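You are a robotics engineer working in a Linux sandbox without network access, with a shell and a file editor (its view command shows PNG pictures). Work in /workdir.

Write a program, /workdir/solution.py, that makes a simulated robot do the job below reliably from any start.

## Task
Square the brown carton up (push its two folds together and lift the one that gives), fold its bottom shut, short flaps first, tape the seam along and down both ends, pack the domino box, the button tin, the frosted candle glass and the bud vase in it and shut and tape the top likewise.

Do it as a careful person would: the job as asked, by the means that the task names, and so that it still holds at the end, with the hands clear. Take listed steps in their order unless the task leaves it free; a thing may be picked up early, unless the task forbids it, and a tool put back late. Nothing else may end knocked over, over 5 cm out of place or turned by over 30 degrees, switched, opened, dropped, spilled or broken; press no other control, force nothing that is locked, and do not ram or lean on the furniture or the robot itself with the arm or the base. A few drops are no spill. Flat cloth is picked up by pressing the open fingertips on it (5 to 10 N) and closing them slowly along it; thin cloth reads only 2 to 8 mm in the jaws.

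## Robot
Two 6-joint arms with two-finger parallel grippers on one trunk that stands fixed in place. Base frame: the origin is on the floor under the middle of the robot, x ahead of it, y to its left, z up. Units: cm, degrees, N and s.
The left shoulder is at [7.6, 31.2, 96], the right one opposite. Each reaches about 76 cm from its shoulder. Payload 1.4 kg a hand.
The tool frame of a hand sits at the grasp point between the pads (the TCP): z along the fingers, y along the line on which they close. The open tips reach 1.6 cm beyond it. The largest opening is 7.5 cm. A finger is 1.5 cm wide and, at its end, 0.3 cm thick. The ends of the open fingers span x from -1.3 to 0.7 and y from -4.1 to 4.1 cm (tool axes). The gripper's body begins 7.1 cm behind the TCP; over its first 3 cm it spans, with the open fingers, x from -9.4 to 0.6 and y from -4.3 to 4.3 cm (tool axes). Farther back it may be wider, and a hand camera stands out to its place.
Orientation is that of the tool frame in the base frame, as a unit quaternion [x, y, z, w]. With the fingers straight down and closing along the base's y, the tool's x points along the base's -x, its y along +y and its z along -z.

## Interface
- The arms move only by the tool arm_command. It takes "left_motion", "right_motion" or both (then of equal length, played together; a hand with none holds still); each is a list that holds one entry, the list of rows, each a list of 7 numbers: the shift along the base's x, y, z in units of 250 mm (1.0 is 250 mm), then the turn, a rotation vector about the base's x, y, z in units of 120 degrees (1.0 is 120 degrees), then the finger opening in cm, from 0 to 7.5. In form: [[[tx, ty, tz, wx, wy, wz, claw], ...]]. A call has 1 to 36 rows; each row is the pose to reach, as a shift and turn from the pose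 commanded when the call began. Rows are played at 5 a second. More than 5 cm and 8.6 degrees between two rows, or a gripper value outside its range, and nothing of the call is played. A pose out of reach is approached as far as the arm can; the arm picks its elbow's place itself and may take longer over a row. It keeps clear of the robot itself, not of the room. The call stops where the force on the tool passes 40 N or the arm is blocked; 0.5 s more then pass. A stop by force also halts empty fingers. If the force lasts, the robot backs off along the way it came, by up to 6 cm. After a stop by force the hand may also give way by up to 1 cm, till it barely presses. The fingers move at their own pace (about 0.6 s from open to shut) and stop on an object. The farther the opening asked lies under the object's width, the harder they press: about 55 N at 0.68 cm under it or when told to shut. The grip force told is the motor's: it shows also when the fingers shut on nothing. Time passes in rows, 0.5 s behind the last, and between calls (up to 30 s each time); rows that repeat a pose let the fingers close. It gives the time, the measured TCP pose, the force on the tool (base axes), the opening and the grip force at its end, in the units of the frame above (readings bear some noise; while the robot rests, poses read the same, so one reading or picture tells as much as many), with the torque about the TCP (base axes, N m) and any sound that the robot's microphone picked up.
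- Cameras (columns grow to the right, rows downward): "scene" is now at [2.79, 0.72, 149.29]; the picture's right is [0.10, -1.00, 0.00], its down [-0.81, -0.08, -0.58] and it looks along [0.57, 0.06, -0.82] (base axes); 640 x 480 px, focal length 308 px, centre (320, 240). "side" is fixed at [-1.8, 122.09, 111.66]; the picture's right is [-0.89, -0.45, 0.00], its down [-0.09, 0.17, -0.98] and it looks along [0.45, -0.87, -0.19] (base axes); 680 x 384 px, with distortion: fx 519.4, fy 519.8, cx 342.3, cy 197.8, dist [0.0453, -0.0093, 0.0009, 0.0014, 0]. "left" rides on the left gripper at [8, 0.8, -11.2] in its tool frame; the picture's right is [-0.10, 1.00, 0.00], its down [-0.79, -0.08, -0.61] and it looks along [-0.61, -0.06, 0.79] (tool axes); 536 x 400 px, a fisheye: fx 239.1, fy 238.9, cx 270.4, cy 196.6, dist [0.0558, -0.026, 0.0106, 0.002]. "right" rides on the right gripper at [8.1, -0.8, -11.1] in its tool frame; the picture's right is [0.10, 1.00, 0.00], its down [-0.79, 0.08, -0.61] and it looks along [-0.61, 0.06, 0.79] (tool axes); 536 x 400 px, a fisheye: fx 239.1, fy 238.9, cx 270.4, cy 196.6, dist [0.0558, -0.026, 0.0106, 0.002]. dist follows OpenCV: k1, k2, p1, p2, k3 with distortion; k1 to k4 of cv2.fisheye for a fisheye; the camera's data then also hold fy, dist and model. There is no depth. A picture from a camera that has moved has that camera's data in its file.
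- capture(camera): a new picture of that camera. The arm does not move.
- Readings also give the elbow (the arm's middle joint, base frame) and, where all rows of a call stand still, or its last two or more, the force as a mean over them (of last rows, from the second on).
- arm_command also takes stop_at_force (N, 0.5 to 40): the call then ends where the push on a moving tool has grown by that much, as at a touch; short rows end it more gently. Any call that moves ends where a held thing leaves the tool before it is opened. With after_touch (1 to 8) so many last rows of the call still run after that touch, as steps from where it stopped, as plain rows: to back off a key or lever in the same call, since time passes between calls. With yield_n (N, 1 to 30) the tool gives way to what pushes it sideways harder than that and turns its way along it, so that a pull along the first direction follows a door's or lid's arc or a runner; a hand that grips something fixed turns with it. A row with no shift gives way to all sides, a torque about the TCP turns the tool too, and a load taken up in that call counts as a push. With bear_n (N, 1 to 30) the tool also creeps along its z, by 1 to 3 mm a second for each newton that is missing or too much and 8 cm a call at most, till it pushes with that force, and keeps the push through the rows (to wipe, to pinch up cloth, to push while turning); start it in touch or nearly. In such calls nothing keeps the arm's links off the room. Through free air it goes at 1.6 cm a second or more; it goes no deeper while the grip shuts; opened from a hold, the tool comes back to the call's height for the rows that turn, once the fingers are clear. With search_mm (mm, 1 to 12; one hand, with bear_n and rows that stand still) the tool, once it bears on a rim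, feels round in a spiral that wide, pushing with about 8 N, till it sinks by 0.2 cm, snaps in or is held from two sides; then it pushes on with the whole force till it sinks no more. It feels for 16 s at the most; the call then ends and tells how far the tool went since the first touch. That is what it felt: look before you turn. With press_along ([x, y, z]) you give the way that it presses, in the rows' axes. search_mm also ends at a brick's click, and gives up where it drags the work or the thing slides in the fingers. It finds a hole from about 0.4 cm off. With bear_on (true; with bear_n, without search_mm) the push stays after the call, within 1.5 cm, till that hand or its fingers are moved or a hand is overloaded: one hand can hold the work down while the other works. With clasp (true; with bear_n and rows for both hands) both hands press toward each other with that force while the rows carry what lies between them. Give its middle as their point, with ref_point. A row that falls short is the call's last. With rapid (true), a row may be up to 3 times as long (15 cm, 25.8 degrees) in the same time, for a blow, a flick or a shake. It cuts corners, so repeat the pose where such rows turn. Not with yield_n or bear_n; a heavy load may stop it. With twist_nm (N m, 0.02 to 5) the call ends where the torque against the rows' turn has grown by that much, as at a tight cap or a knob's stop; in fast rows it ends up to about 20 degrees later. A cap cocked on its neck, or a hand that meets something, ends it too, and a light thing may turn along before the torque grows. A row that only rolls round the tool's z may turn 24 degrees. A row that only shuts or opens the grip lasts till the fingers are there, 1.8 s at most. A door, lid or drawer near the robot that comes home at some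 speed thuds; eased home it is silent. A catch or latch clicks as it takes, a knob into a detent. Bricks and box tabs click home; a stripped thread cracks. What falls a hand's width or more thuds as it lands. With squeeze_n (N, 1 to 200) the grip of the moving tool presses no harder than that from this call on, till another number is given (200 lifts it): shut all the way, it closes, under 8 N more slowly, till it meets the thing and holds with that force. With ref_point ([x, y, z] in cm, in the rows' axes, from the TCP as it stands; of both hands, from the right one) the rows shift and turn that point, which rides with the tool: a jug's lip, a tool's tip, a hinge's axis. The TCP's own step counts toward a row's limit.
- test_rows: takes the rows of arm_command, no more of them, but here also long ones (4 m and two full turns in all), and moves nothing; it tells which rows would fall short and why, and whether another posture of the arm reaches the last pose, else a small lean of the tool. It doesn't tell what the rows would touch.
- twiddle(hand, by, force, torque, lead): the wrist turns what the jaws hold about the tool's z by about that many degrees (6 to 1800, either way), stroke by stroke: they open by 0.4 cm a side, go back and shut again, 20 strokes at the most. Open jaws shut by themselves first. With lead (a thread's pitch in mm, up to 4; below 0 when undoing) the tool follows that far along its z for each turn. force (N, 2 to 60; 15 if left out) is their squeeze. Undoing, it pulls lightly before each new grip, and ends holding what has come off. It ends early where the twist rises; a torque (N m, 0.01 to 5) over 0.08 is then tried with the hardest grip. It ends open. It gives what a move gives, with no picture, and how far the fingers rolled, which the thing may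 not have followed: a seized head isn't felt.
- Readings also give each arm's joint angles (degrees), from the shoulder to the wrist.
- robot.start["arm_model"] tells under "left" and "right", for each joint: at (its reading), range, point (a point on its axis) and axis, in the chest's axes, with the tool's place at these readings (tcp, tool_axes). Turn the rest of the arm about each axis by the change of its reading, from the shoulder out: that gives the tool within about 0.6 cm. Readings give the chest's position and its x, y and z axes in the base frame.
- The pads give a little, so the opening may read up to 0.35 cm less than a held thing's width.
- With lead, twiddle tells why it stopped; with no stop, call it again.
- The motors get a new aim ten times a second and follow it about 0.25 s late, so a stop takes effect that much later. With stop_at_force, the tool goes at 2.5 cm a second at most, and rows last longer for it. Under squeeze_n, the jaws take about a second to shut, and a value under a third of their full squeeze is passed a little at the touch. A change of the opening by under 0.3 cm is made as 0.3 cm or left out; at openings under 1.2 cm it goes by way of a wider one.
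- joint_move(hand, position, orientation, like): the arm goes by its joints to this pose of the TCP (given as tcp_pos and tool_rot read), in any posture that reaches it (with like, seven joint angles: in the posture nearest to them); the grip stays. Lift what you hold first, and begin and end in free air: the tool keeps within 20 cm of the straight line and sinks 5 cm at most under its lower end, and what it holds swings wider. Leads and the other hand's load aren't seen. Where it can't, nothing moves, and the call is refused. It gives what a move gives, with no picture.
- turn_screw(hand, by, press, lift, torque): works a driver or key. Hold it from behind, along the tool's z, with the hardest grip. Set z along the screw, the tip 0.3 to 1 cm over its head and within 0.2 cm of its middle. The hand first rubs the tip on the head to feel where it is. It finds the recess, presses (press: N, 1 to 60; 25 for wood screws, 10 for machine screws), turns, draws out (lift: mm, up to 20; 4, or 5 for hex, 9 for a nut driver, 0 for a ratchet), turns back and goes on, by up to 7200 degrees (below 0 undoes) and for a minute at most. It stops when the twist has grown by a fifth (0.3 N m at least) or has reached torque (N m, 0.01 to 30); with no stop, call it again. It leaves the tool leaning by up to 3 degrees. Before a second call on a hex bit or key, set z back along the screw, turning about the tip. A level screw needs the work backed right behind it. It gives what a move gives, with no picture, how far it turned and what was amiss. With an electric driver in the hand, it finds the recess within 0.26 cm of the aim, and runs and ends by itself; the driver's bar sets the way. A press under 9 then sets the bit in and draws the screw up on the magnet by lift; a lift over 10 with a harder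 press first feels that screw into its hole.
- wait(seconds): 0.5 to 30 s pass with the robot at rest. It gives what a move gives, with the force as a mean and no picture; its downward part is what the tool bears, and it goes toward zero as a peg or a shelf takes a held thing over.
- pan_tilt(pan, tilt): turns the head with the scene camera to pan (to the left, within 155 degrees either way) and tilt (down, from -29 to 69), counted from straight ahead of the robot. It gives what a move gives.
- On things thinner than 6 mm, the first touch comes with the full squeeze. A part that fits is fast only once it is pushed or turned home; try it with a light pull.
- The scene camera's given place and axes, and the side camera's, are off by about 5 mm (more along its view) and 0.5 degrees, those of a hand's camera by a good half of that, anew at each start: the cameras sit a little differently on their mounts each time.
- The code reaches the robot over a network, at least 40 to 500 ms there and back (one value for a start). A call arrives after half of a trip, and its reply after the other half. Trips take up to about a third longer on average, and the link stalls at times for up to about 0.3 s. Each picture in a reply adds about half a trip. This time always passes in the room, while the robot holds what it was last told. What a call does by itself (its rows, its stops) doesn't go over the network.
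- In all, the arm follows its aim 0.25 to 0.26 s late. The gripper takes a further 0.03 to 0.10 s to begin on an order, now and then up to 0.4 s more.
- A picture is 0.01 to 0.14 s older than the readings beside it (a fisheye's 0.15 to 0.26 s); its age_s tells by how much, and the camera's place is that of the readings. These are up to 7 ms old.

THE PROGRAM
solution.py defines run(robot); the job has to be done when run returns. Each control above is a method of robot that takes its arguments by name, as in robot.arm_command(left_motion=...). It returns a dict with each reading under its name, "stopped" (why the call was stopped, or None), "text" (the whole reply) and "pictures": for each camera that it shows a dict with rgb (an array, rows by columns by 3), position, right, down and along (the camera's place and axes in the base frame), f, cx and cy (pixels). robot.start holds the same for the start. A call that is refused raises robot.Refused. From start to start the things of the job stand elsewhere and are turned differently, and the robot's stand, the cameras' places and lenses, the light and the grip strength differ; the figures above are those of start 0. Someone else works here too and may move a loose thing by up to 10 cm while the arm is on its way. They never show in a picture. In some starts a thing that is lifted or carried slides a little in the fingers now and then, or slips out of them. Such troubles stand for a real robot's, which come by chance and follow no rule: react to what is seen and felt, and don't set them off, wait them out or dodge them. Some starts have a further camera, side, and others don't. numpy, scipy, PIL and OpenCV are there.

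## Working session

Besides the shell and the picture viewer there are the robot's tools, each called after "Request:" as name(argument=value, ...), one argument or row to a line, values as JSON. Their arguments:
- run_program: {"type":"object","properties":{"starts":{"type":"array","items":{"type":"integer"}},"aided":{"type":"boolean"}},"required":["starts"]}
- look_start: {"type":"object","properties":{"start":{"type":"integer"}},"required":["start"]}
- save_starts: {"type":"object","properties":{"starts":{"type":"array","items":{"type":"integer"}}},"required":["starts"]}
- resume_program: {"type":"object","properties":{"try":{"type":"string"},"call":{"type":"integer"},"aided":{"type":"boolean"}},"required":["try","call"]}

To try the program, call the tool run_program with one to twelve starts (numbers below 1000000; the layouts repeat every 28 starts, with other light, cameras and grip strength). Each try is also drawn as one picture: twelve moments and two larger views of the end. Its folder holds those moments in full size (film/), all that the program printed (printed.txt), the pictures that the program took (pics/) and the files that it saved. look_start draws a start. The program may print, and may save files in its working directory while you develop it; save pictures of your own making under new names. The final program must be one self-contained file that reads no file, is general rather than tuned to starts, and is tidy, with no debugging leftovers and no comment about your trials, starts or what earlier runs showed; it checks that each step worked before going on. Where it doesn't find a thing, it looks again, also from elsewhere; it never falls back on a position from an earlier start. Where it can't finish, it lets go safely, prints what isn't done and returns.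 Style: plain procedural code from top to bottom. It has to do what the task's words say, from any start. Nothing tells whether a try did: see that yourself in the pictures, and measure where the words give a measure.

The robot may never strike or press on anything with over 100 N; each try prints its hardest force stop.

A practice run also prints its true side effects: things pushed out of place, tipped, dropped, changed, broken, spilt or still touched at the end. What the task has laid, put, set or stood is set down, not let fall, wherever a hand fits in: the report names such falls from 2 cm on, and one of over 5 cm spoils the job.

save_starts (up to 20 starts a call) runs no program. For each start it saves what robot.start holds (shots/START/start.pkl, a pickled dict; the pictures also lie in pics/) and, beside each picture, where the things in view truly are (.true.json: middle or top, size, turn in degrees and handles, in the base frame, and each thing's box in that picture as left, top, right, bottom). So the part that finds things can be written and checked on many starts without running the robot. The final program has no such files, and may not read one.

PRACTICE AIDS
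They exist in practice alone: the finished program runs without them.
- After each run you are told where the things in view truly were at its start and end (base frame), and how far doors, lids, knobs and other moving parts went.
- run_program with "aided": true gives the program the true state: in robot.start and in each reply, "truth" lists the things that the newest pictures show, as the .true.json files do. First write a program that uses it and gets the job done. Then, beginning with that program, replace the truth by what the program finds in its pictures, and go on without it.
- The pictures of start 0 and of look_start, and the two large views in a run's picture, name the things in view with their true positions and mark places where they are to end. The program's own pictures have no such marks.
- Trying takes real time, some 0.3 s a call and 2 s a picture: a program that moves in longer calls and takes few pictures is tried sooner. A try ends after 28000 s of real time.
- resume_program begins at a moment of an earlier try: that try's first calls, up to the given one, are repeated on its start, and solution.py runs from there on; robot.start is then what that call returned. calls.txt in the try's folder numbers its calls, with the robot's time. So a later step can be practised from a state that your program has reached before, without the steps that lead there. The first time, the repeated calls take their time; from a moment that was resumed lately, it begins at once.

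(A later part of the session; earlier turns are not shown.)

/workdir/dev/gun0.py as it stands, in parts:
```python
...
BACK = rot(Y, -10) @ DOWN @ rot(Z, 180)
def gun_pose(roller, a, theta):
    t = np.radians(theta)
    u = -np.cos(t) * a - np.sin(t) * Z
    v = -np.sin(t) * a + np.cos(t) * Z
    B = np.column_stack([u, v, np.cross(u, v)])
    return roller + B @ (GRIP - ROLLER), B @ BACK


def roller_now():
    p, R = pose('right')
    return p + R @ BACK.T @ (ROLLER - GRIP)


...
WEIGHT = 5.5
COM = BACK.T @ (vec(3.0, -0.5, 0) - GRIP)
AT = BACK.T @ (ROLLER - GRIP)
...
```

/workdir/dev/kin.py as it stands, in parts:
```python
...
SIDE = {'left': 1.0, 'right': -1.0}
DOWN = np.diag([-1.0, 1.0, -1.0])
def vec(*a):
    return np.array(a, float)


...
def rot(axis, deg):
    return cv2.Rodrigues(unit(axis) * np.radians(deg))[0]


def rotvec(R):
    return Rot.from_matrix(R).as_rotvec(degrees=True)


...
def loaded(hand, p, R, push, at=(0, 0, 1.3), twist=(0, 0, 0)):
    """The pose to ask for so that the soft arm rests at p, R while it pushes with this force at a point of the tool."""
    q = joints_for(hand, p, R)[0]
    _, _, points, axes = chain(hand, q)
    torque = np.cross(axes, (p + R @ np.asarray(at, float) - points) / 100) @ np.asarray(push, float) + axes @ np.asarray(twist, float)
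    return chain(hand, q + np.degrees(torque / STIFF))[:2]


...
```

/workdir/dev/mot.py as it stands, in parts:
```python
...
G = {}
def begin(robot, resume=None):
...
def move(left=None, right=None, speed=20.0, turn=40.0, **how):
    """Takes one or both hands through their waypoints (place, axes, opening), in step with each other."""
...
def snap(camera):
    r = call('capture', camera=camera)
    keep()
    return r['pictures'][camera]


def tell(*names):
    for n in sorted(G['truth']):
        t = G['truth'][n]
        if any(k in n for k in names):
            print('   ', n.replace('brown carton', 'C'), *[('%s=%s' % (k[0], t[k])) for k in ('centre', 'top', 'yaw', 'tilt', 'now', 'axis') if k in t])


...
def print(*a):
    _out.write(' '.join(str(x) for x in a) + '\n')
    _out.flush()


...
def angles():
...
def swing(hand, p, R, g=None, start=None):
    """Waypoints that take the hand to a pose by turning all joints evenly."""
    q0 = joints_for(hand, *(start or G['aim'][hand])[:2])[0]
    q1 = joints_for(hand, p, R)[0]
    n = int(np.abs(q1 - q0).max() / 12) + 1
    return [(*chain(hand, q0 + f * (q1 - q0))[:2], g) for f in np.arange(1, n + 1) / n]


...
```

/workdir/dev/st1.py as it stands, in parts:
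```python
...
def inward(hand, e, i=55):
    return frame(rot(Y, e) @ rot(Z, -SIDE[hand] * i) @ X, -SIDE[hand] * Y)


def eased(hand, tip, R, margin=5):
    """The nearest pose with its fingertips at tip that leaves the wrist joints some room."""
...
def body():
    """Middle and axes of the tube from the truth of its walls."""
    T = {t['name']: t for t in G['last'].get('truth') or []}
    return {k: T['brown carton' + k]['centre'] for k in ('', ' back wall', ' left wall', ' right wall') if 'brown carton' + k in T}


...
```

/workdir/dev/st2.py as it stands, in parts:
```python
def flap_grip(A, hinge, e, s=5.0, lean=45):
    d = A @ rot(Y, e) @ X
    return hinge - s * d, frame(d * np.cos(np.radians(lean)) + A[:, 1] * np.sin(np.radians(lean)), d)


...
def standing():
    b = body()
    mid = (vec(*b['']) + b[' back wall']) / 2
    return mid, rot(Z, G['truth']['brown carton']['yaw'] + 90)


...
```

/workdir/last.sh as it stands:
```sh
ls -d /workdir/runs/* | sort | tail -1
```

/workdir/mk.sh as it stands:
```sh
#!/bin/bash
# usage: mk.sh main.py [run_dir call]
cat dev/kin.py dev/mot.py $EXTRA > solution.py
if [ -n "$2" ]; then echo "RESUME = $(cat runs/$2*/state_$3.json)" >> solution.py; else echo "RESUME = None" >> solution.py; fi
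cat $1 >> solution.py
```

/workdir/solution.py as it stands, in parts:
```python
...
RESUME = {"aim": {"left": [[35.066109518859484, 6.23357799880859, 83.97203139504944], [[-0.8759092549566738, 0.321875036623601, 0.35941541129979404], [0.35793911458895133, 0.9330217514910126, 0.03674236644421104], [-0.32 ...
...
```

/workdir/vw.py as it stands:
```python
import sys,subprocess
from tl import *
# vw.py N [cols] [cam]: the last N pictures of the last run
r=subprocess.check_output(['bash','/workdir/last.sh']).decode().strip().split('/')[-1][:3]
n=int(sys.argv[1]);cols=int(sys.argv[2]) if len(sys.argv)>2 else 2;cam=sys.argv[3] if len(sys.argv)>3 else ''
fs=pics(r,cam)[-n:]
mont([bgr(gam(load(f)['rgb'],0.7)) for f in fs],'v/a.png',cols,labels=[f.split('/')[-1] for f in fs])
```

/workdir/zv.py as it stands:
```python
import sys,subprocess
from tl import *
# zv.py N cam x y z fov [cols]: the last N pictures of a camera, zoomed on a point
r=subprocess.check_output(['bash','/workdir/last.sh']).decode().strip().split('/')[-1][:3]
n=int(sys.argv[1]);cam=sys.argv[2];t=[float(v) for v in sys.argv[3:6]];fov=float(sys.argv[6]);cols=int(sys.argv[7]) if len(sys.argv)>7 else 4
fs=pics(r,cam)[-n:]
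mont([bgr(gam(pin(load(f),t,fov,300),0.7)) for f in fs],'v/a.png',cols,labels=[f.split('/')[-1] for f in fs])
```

```bash
cd /workdir && ./lg 300 150 | grep -E "ROLL|OUT" | cut -c1-110; ./lg 2; ./py zv.py 1 scene 48 -1 90 26 1
```

```text
ROLL [-9.6 6.7 78 0 4] -> [-0.02 -9.86 6.65] th 79 b [-0.3 -0 0] []
ROLL [-6 6.7 72 0 4] -> [-0.19 -6.39 6.69] th 72 b [-0.2 0.2 0] []
ROLL [-2 6.7 66 0 3] -> [0.08 -2.07 6.84] th 67 b [-0.2 0.2 0] []
ROLL [2 6.7 58 0 4] -> [0.01 2.11 6.84] th 59 b [-0.2 0.2 0] ['heard: snap']
ROLL [6 6.7 50 0 3] -> [0.22 6.18 6.98] th 51 b [-0.3 0.1 0] []
ROLL [10 6.7 42 0 2] -> [0.23 10.31 7.04] th 42 b [-0.4 -0.1 0] []
ROLL [12.8 6.7 40 0 3] -> [-0.46 13.39 5.31] th 41 b [-0.2 -0.5 0] []
ROLL [12.8 3 38 0 0] -> [0.16 12.91 3.62] th 39 b [-0.3 -0.5 -0.4] []
ROLL [12.6 2.7 38 -6 0] -> [0.79 12.04 4.82] th 37 b [-0.6 -0.5 -1.6] ['heard: rip']
ROLL [12.6 1.5 38 -6 0] -> [0.47 11.86 2.41] th 37 b [-0.8 -0.5 -2.1] ['heard: rip']
ROLL [12.6 0 38 -6 0] -> [0.26 11.86 0.33] th 37 b [-0.9 -0.5 -2.3] ['heard: rip']
ROLL [12.6 0.3 46 -5 0] -> [0.1 11.39 -0.14] th 43 b [-1 -0.5 -2.3] []
ROLL [12.6 0.3 52 -5 0] -> [0.55 11.17 0.24] th 48 b [-1.2 -0.5 -2.3] ['heard: snap']
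ROLL [16 2 50 0 0] -> [0.87 15.53 2.65] th 49 b [-0.4 0 0] []
ROLL [18 12 60 0 0] -> [0.87 17.2 13.33] th 58 b [-0.7 0 0] []
OUT OF REACH left 0 [18 59 26 88 49 -83]
#145 t=249.0 | R p[35.4 -19.9 121.4] e[0.3 -0.2 -1.6] r[2 7 -1] F[0 1 -2] g2.21/27 
 wall 89.6 bot FBLR 90 90 90 90 top - 0 0 - C [47.0, -8.9, 86.6] -15.0 90 I [49.0, -1.5, 91.1] -15.0
```

View /workdir/v/a.png

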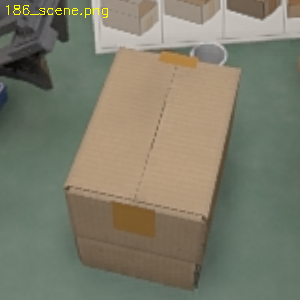

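```bash
cd /workdir && cat > dev/main.py <<'EOF'
def aim2(roller, a, theta, lean, push):
    p, R = gun_pose(roller, a, theta)
    Q = rot(a, lean)
    p, R = roller + Q @ (p - roller), Q @ R
    up = WEIGHT * Z
    return (*loaded('right', p, R, vec(*push) + up, AT, np.cross(R @ (COM - AT) / 100, up)), 0)

def run(robot):
    begin(robot, RESUME)
    snap('scene')
    mid, A = standing()
    a = A[:, 1]
    S = lambda l, u, s=0: mid + l * a + u * Z + s * A[:, 0]
    move(left=swing('left', vec(38, 30, 100), DOWN, 6), right=swing('right', *aim2(S(-3, 18), a, 50, 0, (0, 0, 0))))
    snap('scene')
    for V, th, lean, s in ((7, 55, 0, 0), (11, 55, 0, 0), (4, 55, 0, 0), (11, 55, -4, 0), (4, 55, -4, 0), (7, 55, -4, 0), (7, 55, 4, 0), (7, 75, 0, 0), (7, 75, -4, 0), (11, 75, -4, 0), (11, 55, 0, 4), (7, 75, 0, 4)):
        move(right=aim2(S(-7, 9, s), a, th, lean, (0, 0, 0)), speed=12)
        r0 = move(right=aim2(S(-7, 6.7, s), a, th, lean, -V * Z), speed=6)
        r = move(right=aim2(S(3, 6.7, s), a, th, lean, -V * Z), speed=5)
        T = {t['name']: t for t in r['truth']}
        at = A.T @ (roller_now() - mid)
        r2 = move(right=aim2(S(3, 21, s), a, 45, 0, (0, 0, 0)), speed=14)
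        print('TRY', V, th, lean, s, at.round(2), 'tilt', T.get('red tape gun', {}).get('tilt'), [T.get('brown carton %s bottom flap' % k, {}).get('now') for k in ('front', 'back')], [[t[7:] for t in x['text'].split('\n') if 'heard' in t] for x in (r0, r, r2)])
    move(right=(G['aim']['right'][0] + vec(0, -25, 0), None, 0), speed=10)
    snap('scene'); angles()
EOF
EXTRA="dev/st1.py dev/st2.py dev/st3.py dev/gun0.py" ./mk.sh dev/main.py 071 146
```

```text
(no output)
```

Request:
resume_program(
  try="071_start30",
  call=146,
  aided=true,
)

```text
start 30: the program ran to its end; ended at 374 s after 53 calls; force stops 0; side effects: tape gun is still touched; picture: runs/072_start30/film.png
truly, at the start (base frame, cm): brown carton middle [45.9, 0.6, 74.2], turned -94.0 degrees; domino box middle [76.9, 38.0, 75.7], turned -177.0 degrees; brown carton inside top [41.4, 0.9, 81.8], turned -94.0 degrees; button tin middle [66.2, 24.9, 75.7], turned 152.0 degrees; frosted candle glass middle [71.4, -9.8, 77.2], turned 155.0 degrees; bud vase middle [73.3, -26.9, 77.6], turned -66.0 degrees; brown carton back bottom flap middle [35.9, -13.7, 75.1], turned to 0.0 degrees (shut 90.0, open 0.0); brown carton front bottom flap middle [37.0, 1.2, 74.2], turned to 0.0 degrees (shut 90.0, open 0.0); brown carton left bottom flap middle [37.6, 4.7, 74.8], turned to 0.0 degrees (shut 90.0, open 0.0); short shaker middle [42.5, 40.0, 76.7], turned -101.0 degrees; brown carton back wall middle [44.7, -14.4, 75.1], turned to 178.0 degrees (shut 90.0, open 0.0); brown carton left wall middle [46.1, 4.1, 74.8], turned to 2.0 degrees (shut 90.0, open 0.0); tall shaker middle [46.5, 26.0, 78.7], turned -81.0 degrees; brown carton back top flap middle [53.6, -15.0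, 75.1], turned to 0.0 degrees (shut 90.0, open 0.0); brown carton front top flap middle [54.7, -0.1, 74.2], turned to 0.0 degrees (shut 90.0, open 0.0); brown carton left top flap middle [54.6, 3.4, 74.8], turned to 0.0 degrees (shut 90.0, open 0.0)
truly, at the end (base frame, cm): brown carton middle [47.0, -8.9, 86.6], turned -15.0 degrees; domino box middle [76.9, 38.0, 75.7], turned -177.0 degrees; brown carton inside top [49.0, -1.5, 91.1], turned -15.0 degrees; button tin middle [66.2, 24.9, 75.7], turned 152.0 degrees; frosted candle glass middle [71.4, -9.8, 77.2], turned 155.0 degrees; bud vase middle [73.3, -26.9, 77.6], turned -66.0 degrees; red tape gun middle [41.7, -20.5, 124.8], turned -13.0 degrees; tall shaker middle [46.5, 26.0, 78.7], turned -81.0 degrees; short shaker middle [42.5, 40.0, 76.7], turned -101.0 degrees; brown carton back wall middle [51.1, 5.9, 86.6], turned to 90.4 degrees (shut 90.0, open 0.0); brown carton left bottom flap middle [41.9, 0.4, 91.3], turned to 90.0 degrees (shut 90.0, open 0.0); brown carton back bottom flap middle [50.1, 2.2, 91.7], turned to 90.3 degrees (shut 90.0, open 0.0); brown carton left wall middle [38.2, 1.5, 86.6], turned to 89.6 degrees (shut 90.0, open 0.0); brown carton back top flap middle [51.1, 5.9, 77.8], turned to 0.8 degrees (shut 90.0, open 0.0); brown carton left top flap middle [38.2, 1.5, 78.2], turned to 0.0 degrees (shut 90.0, open 0.0); brown carton front bottom flap middle [48.0, -5.2, 91.7], turned to 90.3 degrees (shut 90.0, open 0.0)
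truly, parts that move: brown carton back bottom flap turns from 90 (shut) to 0 (open) degrees: 0 at the start, 0 to 90.3 on the way, 90.3 at the end; brown carton front bottom flap turns from 90 (shut) to 0 (open) degrees: 0 at the start, 0 to 90.4 on the way, 90.3 at the end; brown carton left bottom flap turns from 90 (shut) to 0 (open) degrees: 0 at the start, 0 to 90.6 on the way, 90 at the end; brown carton back wall turns from 90 (shut) to 0 (open) degrees: 178 at the start, 90.4 to 178 on the way, 90.4 at the end; brown carton left wall turns from 90 (shut) to 0 (open) degrees: 2 at the start, 2 to 89.6 on the way, 89.6 at the end; brown carton back top flap turns from 90 (shut) to 0 (open) degrees: 0 at the start, 0 to 0.8 on the way, 0.8 at the end; brown carton front top flap turns from 90 (shut) to 0 (open) degrees: 0 at the start, 0 to 1 on the way, 0.7 at the end; brown carton left top flap turns from 90 (shut) to 0 (open) degrees: 0 at the start, 0 to 0 on the way, 0 at the end
```

```bash
cd /workdir && ./lg 300 150 | grep -E "TRY" | cut -c1-130; ./lg 1; ./py zv.py 1 scene 48 -1 90 26 1
```

```text
TRY 7 55 0 0 [0.08 2.49 6.73] tilt 86 [90.3, 90.3] [[], ['rip, rip'], ['snap']]
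TRY 11 55 0 0 [-0.26 2.42 6.43] tilt 85 [90.3, 90.3] [[], [], []]
TRY 4 55 0 0 [0.21 2.66 6.92] tilt 85 [90.3, 90.3] [[], [], []]
TRY 11 55 -4 0 [-0.25 2.52 6.41] tilt 89 [90.3, 90.3] [[], [], []]
TRY 4 55 -4 0 [0.24 2.4 6.95] tilt 89 [90.3, 90.3] [[], [], []]
TRY 7 55 -4 0 [0.07 2.45 6.73] tilt 89 [90.3, 90.3] [[], [], []]
TRY 7 55 4 0 [0.06 2.53 6.73] tilt 81 [90.3, 90.3] [[], [], []]
TRY 7 75 0 0 [0.15 2.01 6.71] tilt 85 [90.3, 90.2] [[], [], []]
TRY 7 75 -4 0 [0.04 1.98 6.73] tilt 89 [90.3, 90.2] [[], [], []]
TRY 11 75 -4 0 [-0.18 1.8 6.55] tilt 89 [90.3, 90.2] [[], [], []]
TRY 11 55 0 4 [3.73 2.22 6.43] tilt 84 [90.3, 90.2] [['rip'], [], ['snap, rip, snap']]
TRY 7 75 0 4 [4.2 1.86 6.78] tilt 84 [90.3, 90.3] [['rip'], [], ['snap']]
 wall 89.6 bot FBLR 90 90 90 - top - 1 0 - C [47.0, -8.9, 86.6] -15.0 90 I [49.0, -1.5, 91.1] -15.0
```

View /workdir/v/a.png

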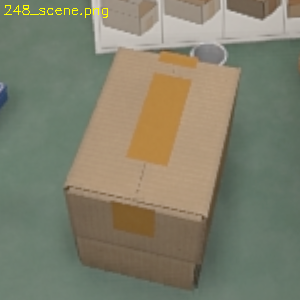

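```bash
cd /workdir && python - <<'EOF'
s=open('dev/main.py').read()
s=s.replace("for V, th, lean, s in ((7, 55, 0, 0), (11, 55, 0, 0), (4, 55, 0, 0), (11, 55, -4, 0), (4, 55, -4, 0), (7, 55, -4, 0), (7, 55, 4, 0), (7, 75, 0, 0), (7, 75, -4, 0), (11, 75, -4, 0), (11, 55, 0, 4), (7, 75, 0, 4)):",
"for V, th, lean, s, l0, l1 in ((12, 55, 0, 0, -8, -3.5), (7, 76, 0, 0, -1, 3.5), (5, 55, 0, 0, 6, 10.5)):")
s=s.replace("S(-7, ","S(l0, ").replace("S(3, ","S(l1, ")
open('dev/main.py','w').write(s)
EOF
EXTRA="dev/st1.py dev/st2.py dev/st3.py dev/gun0.py" ./mk.sh dev/main.py 071 146
```

```text
(no output)
```

Request:
resume_program(
  try="071_start30",
  call=146,
  aided=true,
)

```text
start 30: the program ran to its end; ended at 281 s after 17 calls; force stops 0; side effects: tape gun is still touched; picture: runs/073_start30/film.png
truly, at the start (base frame, cm): brown carton middle [45.9, 0.6, 74.2], turned -94.0 degrees; domino box middle [76.9, 38.0, 75.7], turned -177.0 degrees; brown carton inside top [41.4, 0.9, 81.8], turned -94.0 degrees; button tin middle [66.2, 24.9, 75.7], turned 152.0 degrees; frosted candle glass middle [71.4, -9.8, 77.2], turned 155.0 degrees; bud vase middle [73.3, -26.9, 77.6], turned -66.0 degrees; brown carton back bottom flap middle [35.9, -13.7, 75.1], turned to 0.0 degrees (shut 90.0, open 0.0); brown carton front bottom flap middle [37.0, 1.2, 74.2], turned to 0.0 degrees (shut 90.0, open 0.0); brown carton left bottom flap middle [37.6, 4.7, 74.8], turned to 0.0 degrees (shut 90.0, open 0.0); short shaker middle [42.5, 40.0, 76.7], turned -101.0 degrees; brown carton back wall middle [44.7, -14.4, 75.1], turned to 178.0 degrees (shut 90.0, open 0.0); brown carton left wall middle [46.1, 4.1, 74.8], turned to 2.0 degrees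 (shut 90.0, open 0.0); tall shaker middle [46.5, 26.0, 78.7], turned -81.0 degrees; brown carton back top flap middle [53.6, -15.0, 75.1], turned to 0.0 degrees (shut 90.0, open 0.0); brown carton front top flap middle [54.7, -0.1, 74.2], turned to 0.0 degrees (shut 90.0, open 0.0); brown carton left top flap middle [54.6, 3.4, 74.8], turned to 0.0 degrees (shut 90.0, open 0.0)
truly, at the end (base frame, cm): brown carton middle [47.0, -8.9, 86.6], turned -15.0 degrees; domino box middle [76.9, 38.0, 75.7], turned -177.0 degrees; brown carton inside top [49.0, -1.5, 91.1], turned -15.0 degrees; button tin middle [66.2, 24.9, 75.7], turned 152.0 degrees; frosted candle glass middle [71.4, -9.8, 77.2], turned 155.0 degrees; bud vase middle [73.3, -26.9, 77.6], turned -66.0 degrees; red tape gun middle [32.9, -21.7, 125.3], turned -10.0 degrees; tall shaker middle [46.5, 26.0, 78.7], turned -81.0 degrees; short shaker middle [42.5, 40.0, 76.7], turned -101.0 degrees; brown carton back wall middle [51.1, 5.9, 86.6], turned to 90.4 degrees (shut 90.0, open 0.0); brown carton left bottom flap middle [41.9, 0.4, 91.3], turned to 90.0 degrees (shut 90.0, open 0.0); brown carton back bottom flap middle [50.1, 2.2, 91.7], turned to 90.3 degrees (shut 90.0, open 0.0); brown carton left wall middle [38.2, 1.4, 86.6], turned to 89.6 degrees (shut 90.0, open 0.0); brown carton back top flap middle [51.0, 5.9, 77.8], turned to 0.6 degrees (shut 90.0, open 0.0); brown carton left top flap middle [38.2, 1.4, 78.2], turned to 0.0 degrees (shut 90.0, open 0.0); brown carton front bottom flap middle [48.0, -5.2, 91.7], turned to 90.3 degrees (shut 90.0, open 0.0)
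truly, parts that move: brown carton back bottom flap turns from 90 (shut) to 0 (open) degrees: 0 at the start, 0 to 90.3 on the way, 90.3 at the end; brown carton front bottom flap turns from 90 (shut) to 0 (open) degrees: 0 at the start, 0 to 90.3 on the way, 90.3 at the end; brown carton left bottom flap turns from 90 (shut) to 0 (open) degrees: 0 at the start, 0 to 90 on the way, 90 at the end; brown carton back wall turns from 90 (shut) to 0 (open) degrees: 178 at the start, 90.4 to 178 on the way, 90.4 at the end; brown carton left wall turns from 90 (shut) to 0 (open) degrees: 2 at the start, 2 to 89.6 on the way, 89.6 at the end; brown carton back top flap turns from 90 (shut) to 0 (open) degrees: 0 at the start, 0 to 0.6 on the way, 0.6 at the end; brown carton front top flap turns from 90 (shut) to 0 (open) degrees: 0 at the start, 0 to 0 on the way, 0 at the end; brown carton left top flap turns from 90 (shut) to 0 (open) degrees: 0 at the start, 0 to 0 on the way, 0 at the end
```

```bash
cd /workdir && ./lg 300 150 | grep -E "TRY" | cut -c1-130; ./py zv.py 1 scene 48 -1 90 26 1
```

```text
TRY 12 55 0 0 [-0.28 -3.87 6.24] tilt 86 [90.3, 90.3] [[], [], []]
TRY 7 76 0 0 [0.13 2.59 6.71] tilt 86 [90.3, 90.3] [[], [], []]
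TRY 5 55 0 0 [0.44 10.17 6.92] tilt 86 [90.3, 90.3] [[], [], []]
```

View /workdir/v/a.png

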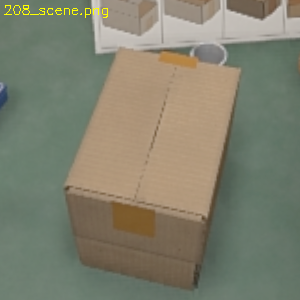

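```bash
cd /workdir && sed -i 's/((12, 55, 0, 0, -8, -3.5), (7, 76, 0, 0, -1, 3.5), (5, 55, 0, 0, 6, 10.5))/((12, 55, 0, 1.2, -8, -3.5), (7, 76, 0, 1.2, -1, 3.5), (4, 55, 0, 1.0, 6, 10.5))/' dev/main.py && EXTRA="dev/st1.py dev/st2.py dev/st3.py dev/gun0.py" ./mk.sh dev/main.py 071 146
```

```text
(no output)
```

Request:
resume_program(
  try="071_start30",
  call=146,
  aided=true,
)

```text
start 30: the program ran to its end; ended at 280 s after 17 calls; force stops 0; side effects: tape gun is still touched; picture: runs/074_start30/film.png
truly, at the start (base frame, cm): brown carton middle [45.9, 0.6, 74.2], turned -94.0 degrees; domino box middle [76.9, 38.0, 75.7], turned -177.0 degrees; brown carton inside top [41.4, 0.9, 81.8], turned -94.0 degrees; button tin middle [66.2, 24.9, 75.7], turned 152.0 degrees; frosted candle glass middle [71.4, -9.8, 77.2], turned 155.0 degrees; bud vase middle [73.3, -26.9, 77.6], turned -66.0 degrees; brown carton back bottom flap middle [35.9, -13.7, 75.1], turned to 0.0 degrees (shut 90.0, open 0.0); brown carton front bottom flap middle [37.0, 1.2, 74.2], turned to 0.0 degrees (shut 90.0, open 0.0); brown carton left bottom flap middle [37.6, 4.7, 74.8], turned to 0.0 degrees (shut 90.0, open 0.0); short shaker middle [42.5, 40.0, 76.7], turned -101.0 degrees; brown carton back wall middle [44.7, -14.4, 75.1], turned to 178.0 degrees (shut 90.0, open 0.0); brown carton left wall middle [46.1, 4.1, 74.8], turned to 2.0 degrees (shut 90.0, open 0.0); tall shaker middle [46.5, 26.0, 78.7], turned -81.0 degrees; brown carton back top flap middle [53.6, -15.0, 75.1], turned to 0.0 degrees (shut 90.0, open 0.0); brown carton front top flap middle [54.7, -0.1, 74.2], turned to 0.0 degrees (shut 90.0, open 0.0); brown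 carton left top flap middle [54.6, 3.4, 74.8], turned to 0.0 degrees (shut 90.0, open 0.0)
truly, at the end (base frame, cm): brown carton middle [47.0, -8.9, 86.6], turned -15.0 degrees; domino box middle [76.9, 38.0, 75.7], turned -177.0 degrees; brown carton inside top [49.0, -1.5, 91.1], turned -15.0 degrees; button tin middle [66.2, 24.9, 75.7], turned 152.0 degrees; frosted candle glass middle [71.4, -9.8, 77.2], turned 155.0 degrees; bud vase middle [73.3, -26.9, 77.6], turned -66.0 degrees; red tape gun middle [33.3, -21.5, 125.2], turned -10.0 degrees; tall shaker middle [46.5, 26.0, 78.7], turned -81.0 degrees; short shaker middle [42.5, 40.0, 76.7], turned -101.0 degrees; brown carton back wall middle [51.1, 5.9, 86.6], turned to 90.4 degrees (shut 90.0, open 0.0); brown carton left bottom flap middle [41.9, 0.4, 91.3], turned to 90.0 degrees (shut 90.0, open 0.0); brown carton back bottom flap middle [50.1, 2.2, 91.7], turned to 90.3 degrees (shut 90.0, open 0.0); brown carton left wall middle [38.2, 1.4, 86.6], turned to 89.6 degrees (shut 90.0, open 0.0); brown carton back top flap middle [51.0, 5.9, 77.8], turned to 0.5 degrees (shut 90.0, open 0.0); brown carton left top flap middle [38.2, 1.4, 78.2], turned to 0.0 degrees (shut 90.0, open 0.0); brown carton front bottom flap middle [48.0, -5.2, 91.7], turned to 90.2 degrees (shut 90.0, open 0.0)
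truly, parts that move: brown carton back bottom flap turns from 90 (shut) to 0 (open) degrees: 0 at the start, 0 to 90.3 on the way, 90.3 at the end; brown carton front bottom flap turns from 90 (shut) to 0 (open) degrees: 0 at the start, 0 to 90.2 on the way, 90.2 at the end; brown carton left bottom flap turns from 90 (shut) to 0 (open) degrees: 0 at the start, 0 to 90 on the way, 90 at the end; brown carton back wall turns from 90 (shut) to 0 (open) degrees: 178 at the start, 90.4 to 178 on the way, 90.4 at the end; brown carton left wall turns from 90 (shut) to 0 (open) degrees: 2 at the start, 2 to 89.6 on the way, 89.6 at the end; brown carton back top flap turns from 90 (shut) to 0 (open) degrees: 0 at the start, 0 to 0.5 on the way, 0.5 at the end; brown carton front top flap turns from 90 (shut) to 0 (open) degrees: 0 at the start, 0 to 0 on the way, 0 at the end; brown carton left top flap turns from 90 (shut) to 0 (open) degrees: 0 at the start, 0 to 0 on the way, 0 at the end
```

```bash
cd /workdir && ./lg 300 150 | grep -E "TRY" | cut -c1-130; ./py zv.py 1 scene 48 -1 90 26 1
```

```text
TRY 12 55 0 1.2 [0.89 -3.87 6.24] tilt 86 [90.2, 90.3] [['rip'], ['rip'], ['snap']]
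TRY 7 76 0 1.2 [1.33 2.51 6.74] tilt 85 [90.2, 90.3] [['rip'], ['rip'], ['snap']]
TRY 4 55 0 1.0 [1.53 10.16 6.96] tilt 85 [90.2, 90.3] [[], [], []]
```

View /workdir/v/a.png

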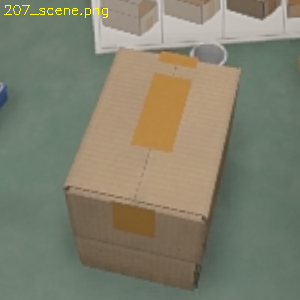

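```bash
cd /workdir
cat > dev/st4.py <<'EOF'


def tip_over(mid, A, to):
    """Clasps the long walls and turns the carton on to its far end."""
    yaw = rotvec(A)[2] - 90
    c = mid + 2 * Z
    def hands(at, yaw, turned, gap, push):
        Q = rot(Z, yaw)
        return {h: (*loaded(h, *eased(h, at + s * gap * Q[:, 1], Q @ inward(h, 22 + turned)), -s * push * Q[:, 1] + 0.06 * push * Z), 5) for h, s in SIDE.items()}
    def go(steps, **how):
        move(**{h: [s[h] for s in steps] for h in SIDE}, **how)
        print(body())
    high = hands(c + 10 * Z, yaw, 0, 13, 0)
    move(**{h: swing(h, *high[h]) for h in SIDE})
    go([hands(c + 0.5 * Z, yaw, 0, 11, 0)], speed=12)
    go([hands(c + 0.5 * Z, yaw, 0, 8.2, 0), hands(c + 0.5 * Z, yaw, 0, 8.2, 10)], speed=4)
    go([hands(c + 7 * Z, yaw, 0, 8.2, 10)], speed=8)
    go([hands(vec(*to, 95), 0, 45, 8.2, 10)], speed=8, turn=25)
    go([hands(vec(*to, 91), 0, 90, 8.2, 10)], speed=8, turn=25)
    snap('scene')
    go([hands(vec(*to, 84.3), 0, 90, 8.2, 10)], speed=4)
    go([hands(vec(*to, 84.8), 0, 90, 8.2, 0), hands(vec(*to, 86), 0, 90, 11, 0)], speed=4)
    go([hands(vec(*to, 99), 0, 70, 16, 0)])
EOF
cat > dev/main.py <<'EOF'
def run(robot):
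    begin(robot, RESUME)
    snap('scene')
    mid, A = standing()
    p, R = vec(50.7, -49.3, 75.6), rot(Z, 48) @ BACK
    up = WEIGHT * Z
    held = lambda z: (*loaded('right', p + z * Z, R, up, COM), 0)
    move(right=swing('right', *held(14)), speed=15, turn=35)
    move(right=held(3), speed=10)
    move(right=[held(0.5), (p, R, 0)], speed=3)
    move(right=[(None, None, 6)] * 3)
    move(right=(p + 14 * Z, R, 6))
    snap('scene'); tell('gun')
    tip_over(mid, A, (50, -3))
    snap('scene'); angles()
EOF
EXTRA="dev/st1.py dev/st2.py dev/st3.py dev/gun0.py dev/st4.py" ./mk.sh dev/main.py 074 163
```

```text
(no output)
```

Request:
resume_program(
  try="074_start30",
  call=163,
  aided=true,
)

```text
start 30: the program ran to its end; ended at 319 s after 19 calls; force stops 0; side effects: none; picture: runs/075_start30/film.png
truly, at the start (base frame, cm): brown carton middle [45.9, 0.6, 74.2], turned -94.0 degrees; domino box middle [76.9, 38.0, 75.7], turned -177.0 degrees; brown carton inside top [41.4, 0.9, 81.8], turned -94.0 degrees; button tin middle [66.2, 24.9, 75.7], turned 152.0 degrees; frosted candle glass middle [71.4, -9.8, 77.2], turned 155.0 degrees; bud vase middle [73.3, -26.9, 77.6], turned -66.0 degrees; brown carton back bottom flap middle [35.9, -13.7, 75.1], turned to 0.0 degrees (shut 90.0, open 0.0); brown carton front bottom flap middle [37.0, 1.2, 74.2], turned to 0.0 degrees (shut 90.0, open 0.0); brown carton left bottom flap middle [37.6, 4.7, 74.8], turned to 0.0 degrees (shut 90.0, open 0.0); short shaker middle [42.5, 40.0, 76.7], turned -101.0 degrees; brown carton back wall middle [44.7, -14.4, 75.1], turned to 178.0 degrees (shut 90.0, open 0.0); brown carton left wall middle [46.1, 4.1, 74.8], turned to 2.0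 degrees (shut 90.0, open 0.0); tall shaker middle [46.5, 26.0, 78.7], turned -81.0 degrees; brown carton back top flap middle [53.6, -15.0, 75.1], turned to 0.0 degrees (shut 90.0, open 0.0); brown carton front top flap middle [54.7, -0.1, 74.2], turned to 0.0 degrees (shut 90.0, open 0.0); brown carton left top flap middle [54.6, 3.4, 74.8], turned to 0.0 degrees (shut 90.0, open 0.0)
truly, at the end (base frame, cm): brown carton middle [47.8, -10.4, 86.6], turned 4.0 degrees; domino box middle [76.9, 38.0, 75.7], turned -177.0 degrees; brown carton inside top [47.3, -2.7, 91.1], turned 4.0 degrees; button tin middle [66.2, 24.9, 75.7], turned 152.0 degrees; frosted candle glass middle [71.4, -9.8, 77.2], turned 155.0 degrees; bud vase middle [73.3, -26.9, 77.6], turned -66.0 degrees; brown carton back bottom flap middle [47.1, 1.2, 91.7], turned to 90.3 degrees (shut 90.0, open 0.0); brown carton back wall middle [46.9, 5.0, 86.6], turned to 90.4 degrees (shut 90.0, open 0.0); brown carton front bottom flap middle [47.5, -6.6, 91.7], turned to 90.2 degrees (shut 90.0, open 0.0); brown carton right bottom flap middle [54.7, -2.2, 91.3], turned to 90.0 degrees (shut 90.0, open 0.0); brown carton left bottom flap middle [40.0, -3.2, 91.3], turned to 90.0 degrees (shut 90.0, open 0.0); brown carton right wall middle [58.5, -2.0, 86.6], turned to 89.6 degrees (shut 90.0, open 0.0); brown carton back top flap middle [46.9, 4.9, 77.8], turned to 0.5 degrees (shut 90.0, open 0.0); brown carton front top flap middle [47.8, -10.3, 77.8], turned to 1.0 degrees (shut 90.0, open 0.0); tall shaker middle [46.5, 26.0, 78.7], turned -81.0 degrees; brown carton left wall middle [36.2, -3.4, 86.6], turned to 89.6 degrees (shut 90.0, open 0.0)
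truly, parts that move: brown carton back bottom flap turns from 90 (shut) to 0 (open) degrees: 0 at the start, 0 to 90.3 on the way, 90.3 at the end; brown carton front bottom flap turns from 90 (shut) to 0 (open) degrees: 0 at the start, 0 to 90.2 on the way, 90.2 at the end; brown carton left bottom flap turns from 90 (shut) to 0 (open) degrees: 0 at the start, 0 to 90 on the way, 90 at the end; brown carton back wall turns from 90 (shut) to 0 (open) degrees: 178 at the start, 90.4 to 178 on the way, 90.4 at the end; brown carton left wall turns from 90 (shut) to 0 (open) degrees: 2 at the start, 2 to 89.6 on the way, 89.6 at the end; brown carton back top flap turns from 90 (shut) to 0 (open) degrees: 0 at the start, -1.1 to 1.4 on the way, 0.5 at the end; brown carton front top flap turns from 90 (shut) to 0 (open) degrees: 0 at the start, 0 to 1 on the way, 1 at the end; brown carton left top flap turns from 90 (shut) to 0 (open) degrees: 0 at the start, 0 to 0.1 on the way, 0.1 at the end
```

```bash
cd /workdir && ./lg 32 170; ./py vw.py 2 2 scene
```

```text
#165 t=288.0 | R p[53.1 -46.4 96.5] e[-0.8 -0.2 -1.5] r[-2 2 1] F[-7 4 -6] g2.18/27 
#166 t=289.6 | R p[51.2 -48.7 91] e[-0.9 -0.1 -1.3] r[-1 3 1] F[-6 4 -6] g2.18/27 
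#167 t=291.4 | R p[51.4 -49.1 80.8] e[-1 -0.2 -0.4] r[-2 3 1] F[-0 0 -3] g2.18/27 
#168 t=294.4 | R p[50.8 -49.6 76.4] e[0.1 -0.3 0.8] r[-1 -0 1] F[-2 2 2] g2.18/27 
#169 t=296.1 | R p[50.8 -49.5 76.5] e[0.1 -0.2 0.9] r[-1 -0 1] F[-0 -0 0] g5.98/0 
#170 t=297.5 | R p[50.9 -49.6 88.4] e[0.2 -0.3 -1.2] r[-1 0 1] F[0 -0 -2] g5.98/0 
 red tape gun c=[52.5, -44.3, 76.9] y=50.0 t=0
#172 t=302.2 | L p[52.2 12.6 99.8] e[0.3 0.2 0.9] r[1 -1 1] F[-2 0 1] g4.96/0 | R p[45 -15.4 97.9] e[0.4 -0.4 -1.1] r[0 3 -1] F[3 -1 -2] g5.00/0 
#173 t=303.8 | L p[51.4 10.8 90.1] e[-0.1 0.3 0.7] r[-0 0 -1] F[1 0 2] g4.96/0 | R p[44.7 -13.2 89.1] e[-0.4 -0.1 -0.3] r[-0 2 0] F[-0 -1 3] g5.00/0 
{'': [47.0, -8.9, 86.6], ' back wall': [51.1, 5.9, 86.6], ' left wall': [38.2, 1.4, 86.6], ' right wall': [59.8, -4.4, 86.6]}
#174 t=306.2 | L p[50.4 7.6 90.1] e[2.3 2.6 0.1] r[1 -2 6] F[4 9 1] g4.96/0 | R p[45.4 -10.2 90.1] e[0.8 -2.2 -0.8] r[-1 2 -5] F[-4 -9 2] g5.00/1 
{'': [47.1, -9.1, 86.9], ' back wall': [51.0, 5.7, 86.6], ' left wall': [38.2, 1.1, 86.8], ' right wall': [59.9, -4.4, 86.8]}
#175 t=307.8 | L p[50.1 7.6 94.9] e[2 2.5 -1.6] r[1 -1 6] F[2 8 -3] g4.96/1 | R p[45.2 -10.2 95.4] e[0.7 -2.2 -1.9] r[-2 3 -5] F[-2 -8 -2] g5.00/0 
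{'': [46.8, -9.2, 92.0], ' back wall': [50.6, 5.7, 91.3], ' left wall': [37.8, 1.0, 91.8], ' right wall': [59.5, -4.5, 91.5]}
#176 t=310.3 | L p[47.8 3.7 96] e[-0.2 0.1 -1.3] r[-1 -0 -1] F[0 -1 -3] g4.96/0 | R p[48.4 -9.7 97.4] e[0.2 -0 0.2] r[-1 -2 -1] F[-5 1 -1] g5.00/0 
{'': [46.4, -11.5, 86.6], ' back wall': [45.6, 3.8, 86.6], ' left wall': [34.8, -4.5, 86.6], ' right wall': [57.2, -3.1, 86.6]}
#177 t=312.9 | L p[49.8 3.4 94.6] e[0.4 -0.2 1.2] r[-1 -3 0] F[-6 -0 0] g4.96/1 | R p[50 -9.5 94.4] e[0.3 0.1 1.2] r[0 -3 0] F[-6 1 1] g5.00/0 
{'': [46.5, -11.5, 86.6], ' back wall': [45.6, 3.9, 86.6], ' left wall': [34.8, -4.5, 86.6], ' right wall': [57.2, -3.1, 86.6]}
#179 t=315.4 | L p[51 3.6 94.5] e[1.5 0 7.8] r[-10 -6 1] F[-4 4 14] g4.90/0 | R p[51.3 -9.5 94.3] e[1.6 0 7.9] r[9 -5 -3] F[-2 -4 15] g4.93/0 
{' back wall': [46.5, 3.8, 87.5], ' left wall': [35.9, -4.5, 88.4], ' right wall': [58.1, -3.1, 86.6]}
#180 t=317.8 | L p[50.7 8.8 87.6] e[0.4 -0.4 0.8] r[-1 -1 1] F[0 -0 0] g4.96/0 | R p[51.9 -14.6 93.1] e[1.6 0.6 6.3] r[9 -6 -4] F[-5 0 10] g4.96/0 
{' back wall': [47.1, 1.3, 88.6], ' left wall': [36.4, -7.0, 87.5], ' right wall': [58.7, -5.5, 87.5]}
#181 t=319.3 | L p[50 13.8 99.1] e[0 -0.4 -0.8] r[-1 2 0] F[1 -1 -1] g4.96/0 | R p[50.2 -20.2 99.3] e[0.2 0 -0.6] r[1 2 -1] F[1 -0 -1] g5.00/0 
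{' back wall': [46.9, 5.0, 86.6], ' left wall': [36.2, -3.4, 86.6], ' right wall': [58.5, -2.0, 86.6]}
 wall 89.6 bot FBLR 90 90 90 90 top - 0 0 0 C I [47.3, -2.7, 91.1] 4.0
```

View /workdir/v/a.png

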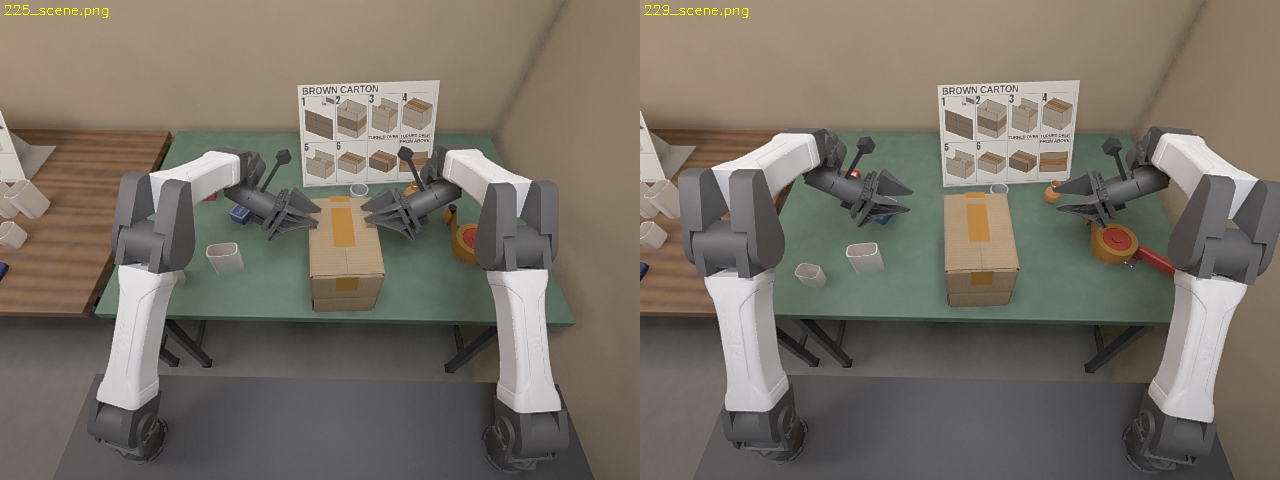

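```bash
cd /workdir && sed -i 's/c = mid + 2 \* Z/c = mid - 0.8 * Z/; s/go(\[hands(c + 7 \* Z, yaw, 0, 8.2, 10)\], speed=8)/go([hands(c + 8 * Z, yaw, 0, 8.2, 10)], speed=8)/; s/high = hands(c + 10 \* Z/high = hands(c + 12 * Z/' dev/st4.py && cat >> dev/st4.py <<'EOF'


def upright(hinge, yaw, to, to_yaw):
    """Pinches the upper short flap of the carton that stands on its end and sets the carton on its bottom."""
    A = rot(Z, yaw)
    p, R = flap_grip(A, hinge, 8)
    back = -7 * R[:, 2]
    move(right=swing('right', p + back + 6 * Z, R, 7.5))
    move(right=[(p + back + 0.5 * Z, R, 7.5), (p + 0.5 * Z, R, 7.5)], speed=8); angles()
    move(right=[(None, None, 0)] * 5, squeeze_n=30); angles()
    B = rot(Z, to_yaw - 90)
    end = vec(*to, 74 + 10.05) + 11.17 * B[:, 0]
    half = rot(Z, (yaw + to_yaw - 90) / 2)
    move(right=(*flap_grip(A, hinge + 5 * Z, 20), 0), speed=8, turn=30); print(body())
    move(right=(*flap_grip(half, (hinge + end) / 2 + 10 * Z, 60), 0), speed=8, turn=30); print(body())
    snap('scene')
    move(right=(*flap_grip(B, end + 6 * Z, 95), 0), speed=8, turn=30); print(body())
    move(right=(*flap_grip(B, end - 0.7 * Z, 92), 0), speed=4); print(body()); angles()
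    move(right=[(None, None, 4)] * 3)
    p, R, _ = G['aim']['right']
    move(right=(p + 8 * Z, R, 4), speed=10)
EOF
cat > dev/main.py <<'EOF'
def run(robot):
    begin(robot, RESUME)
    snap('scene')
    mid, A = standing()
    tip_over(mid, A, (50, -3))
    snap('scene'); angles()
    b = body()
    top = max((b[k] for k in (' left wall', ' right wall') if k in b), key=lambda c: c[2])
    yaw = G['truth']['brown carton']['yaw']
    print(b, yaw)
    move(left=swing('left', vec(35, 30, 100), DOWN, 6))
    upright(vec(*top) - 4.7 * X, 0, (44, -3), 0)
    snap('scene'); angles()
EOF
EXTRA="dev/st1.py dev/st2.py dev/st3.py dev/gun0.py dev/st4.py" ./mk.sh dev/main.py 075 171
```

```text
(no output)
```

Request:
resume_program(
  try="075_start30",
  call=171,
  aided=true,
)

```text
start 30: the program ran to its end; ended at 351 s after 25 calls; force stops 0; side effects: none; picture: runs/076_start30/film.png
truly, at the start (base frame, cm): brown carton middle [45.9, 0.6, 74.2], turned -94.0 degrees; domino box middle [76.9, 38.0, 75.7], turned -177.0 degrees; brown carton inside top [41.4, 0.9, 81.8], turned -94.0 degrees; button tin middle [66.2, 24.9, 75.7], turned 152.0 degrees; frosted candle glass middle [71.4, -9.8, 77.2], turned 155.0 degrees; bud vase middle [73.3, -26.9, 77.6], turned -66.0 degrees; brown carton back bottom flap middle [35.9, -13.7, 75.1], turned to 0.0 degrees (shut 90.0, open 0.0); brown carton front bottom flap middle [37.0, 1.2, 74.2], turned to 0.0 degrees (shut 90.0, open 0.0); brown carton left bottom flap middle [37.6, 4.7, 74.8], turned to 0.0 degrees (shut 90.0, open 0.0); short shaker middle [42.5, 40.0, 76.7], turned -101.0 degrees; brown carton back wall middle [44.7, -14.4, 75.1], turned to 178.0 degrees (shut 90.0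, open 0.0); brown carton left wall middle [46.1, 4.1, 74.8], turned to 2.0 degrees (shut 90.0, open 0.0); tall shaker middle [46.5, 26.0, 78.7], turned -81.0 degrees; brown carton back top flap middle [53.6, -15.0, 75.1], turned to 0.0 degrees (shut 90.0, open 0.0); brown carton front top flap middle [54.7, -0.1, 74.2], turned to 0.0 degrees (shut 90.0, open 0.0); brown carton left top flap middle [54.6, 3.4, 74.8], turned to 0.0 degrees (shut 90.0, open 0.0)
truly, at the end (base frame, cm): brown carton middle [42.5, 6.0, 86.6], turned 1.0 degrees; domino box middle [76.9, 38.0, 75.7], turned -177.0 degrees; brown carton inside top [42.3, 13.7, 91.1], turned 1.0 degrees; button tin middle [66.2, 24.9, 75.7], turned 152.0 degrees; frosted candle glass middle [71.4, -9.8, 77.2], turned 155.0 degrees; bud vase middle [73.3, -26.9, 77.6], turned -66.0 degrees; brown carton back bottom flap middle [42.3, 17.6, 91.7], turned to 90.3 degrees (shut 90.0, open 0.0); brown carton back wall middle [42.2, 21.4, 86.6], turned to 90.4 degrees (shut 90.0, open 0.0); brown carton left bottom flap middle [35.0, 13.5, 91.3], turned to 90.0 degrees (shut 90.0, open 0.0); brown carton left wall middle [31.2, 13.4, 86.6], turned to 89.6 degrees (shut 90.0, open 0.0); brown carton front bottom flap middle [42.4, 9.8, 91.7], turned to 90.2 degrees (shut 90.0, open 0.0); brown carton right bottom flap middle [49.7, 13.9, 91.3], turned to 90.0 degrees (shut 90.0, open 0.0); tall shaker middle [46.5, 26.0, 78.7], turned -81.0 degrees; brown carton back top flap middle [42.2, 21.1, 77.8], turned to 4.6 degrees (shut 90.0, open 0.0); short shaker middle [42.5, 40.0, 76.7], turned -101.0 degrees; brown carton front top flap middle [42.5, 5.7, 77.8], turned to -5.4 degrees (shut 90.0, open 0.0)
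truly, parts that move: brown carton back bottom flap turns from 90 (shut) to 0 (open) degrees: 0 at the start, 0 to 90.3 on the way, 90.3 at the end; brown carton front bottom flap turns from 90 (shut) to 0 (open) degrees: 0 at the start, 0 to 90.2 on the way, 90.2 at the end; brown carton left bottom flap turns from 90 (shut) to 0 (open) degrees: 0 at the start, 0 to 90 on the way, 90 at the end; brown carton back wall turns from 90 (shut) to 0 (open) degrees: 178 at the start, 90.4 to 178 on the way, 90.4 at the end; brown carton left wall turns from 90 (shut) to 0 (open) degrees: 2 at the start, 2 to 89.6 on the way, 89.6 at the end; brown carton back top flap turns from 90 (shut) to 0 (open) degrees: 0 at the start, -1 to 4.6 on the way, 4.6 at the end; brown carton front top flap turns from 90 (shut) to 0 (open) degrees: 0 at the start, -5.4 to 1.3 on the way, -5.4 at the end; brown carton left top flap turns from 90 (shut) to 0 (open) degrees: 0 at the start, 0 to 0.1 on the way, 0.1 at the end
```

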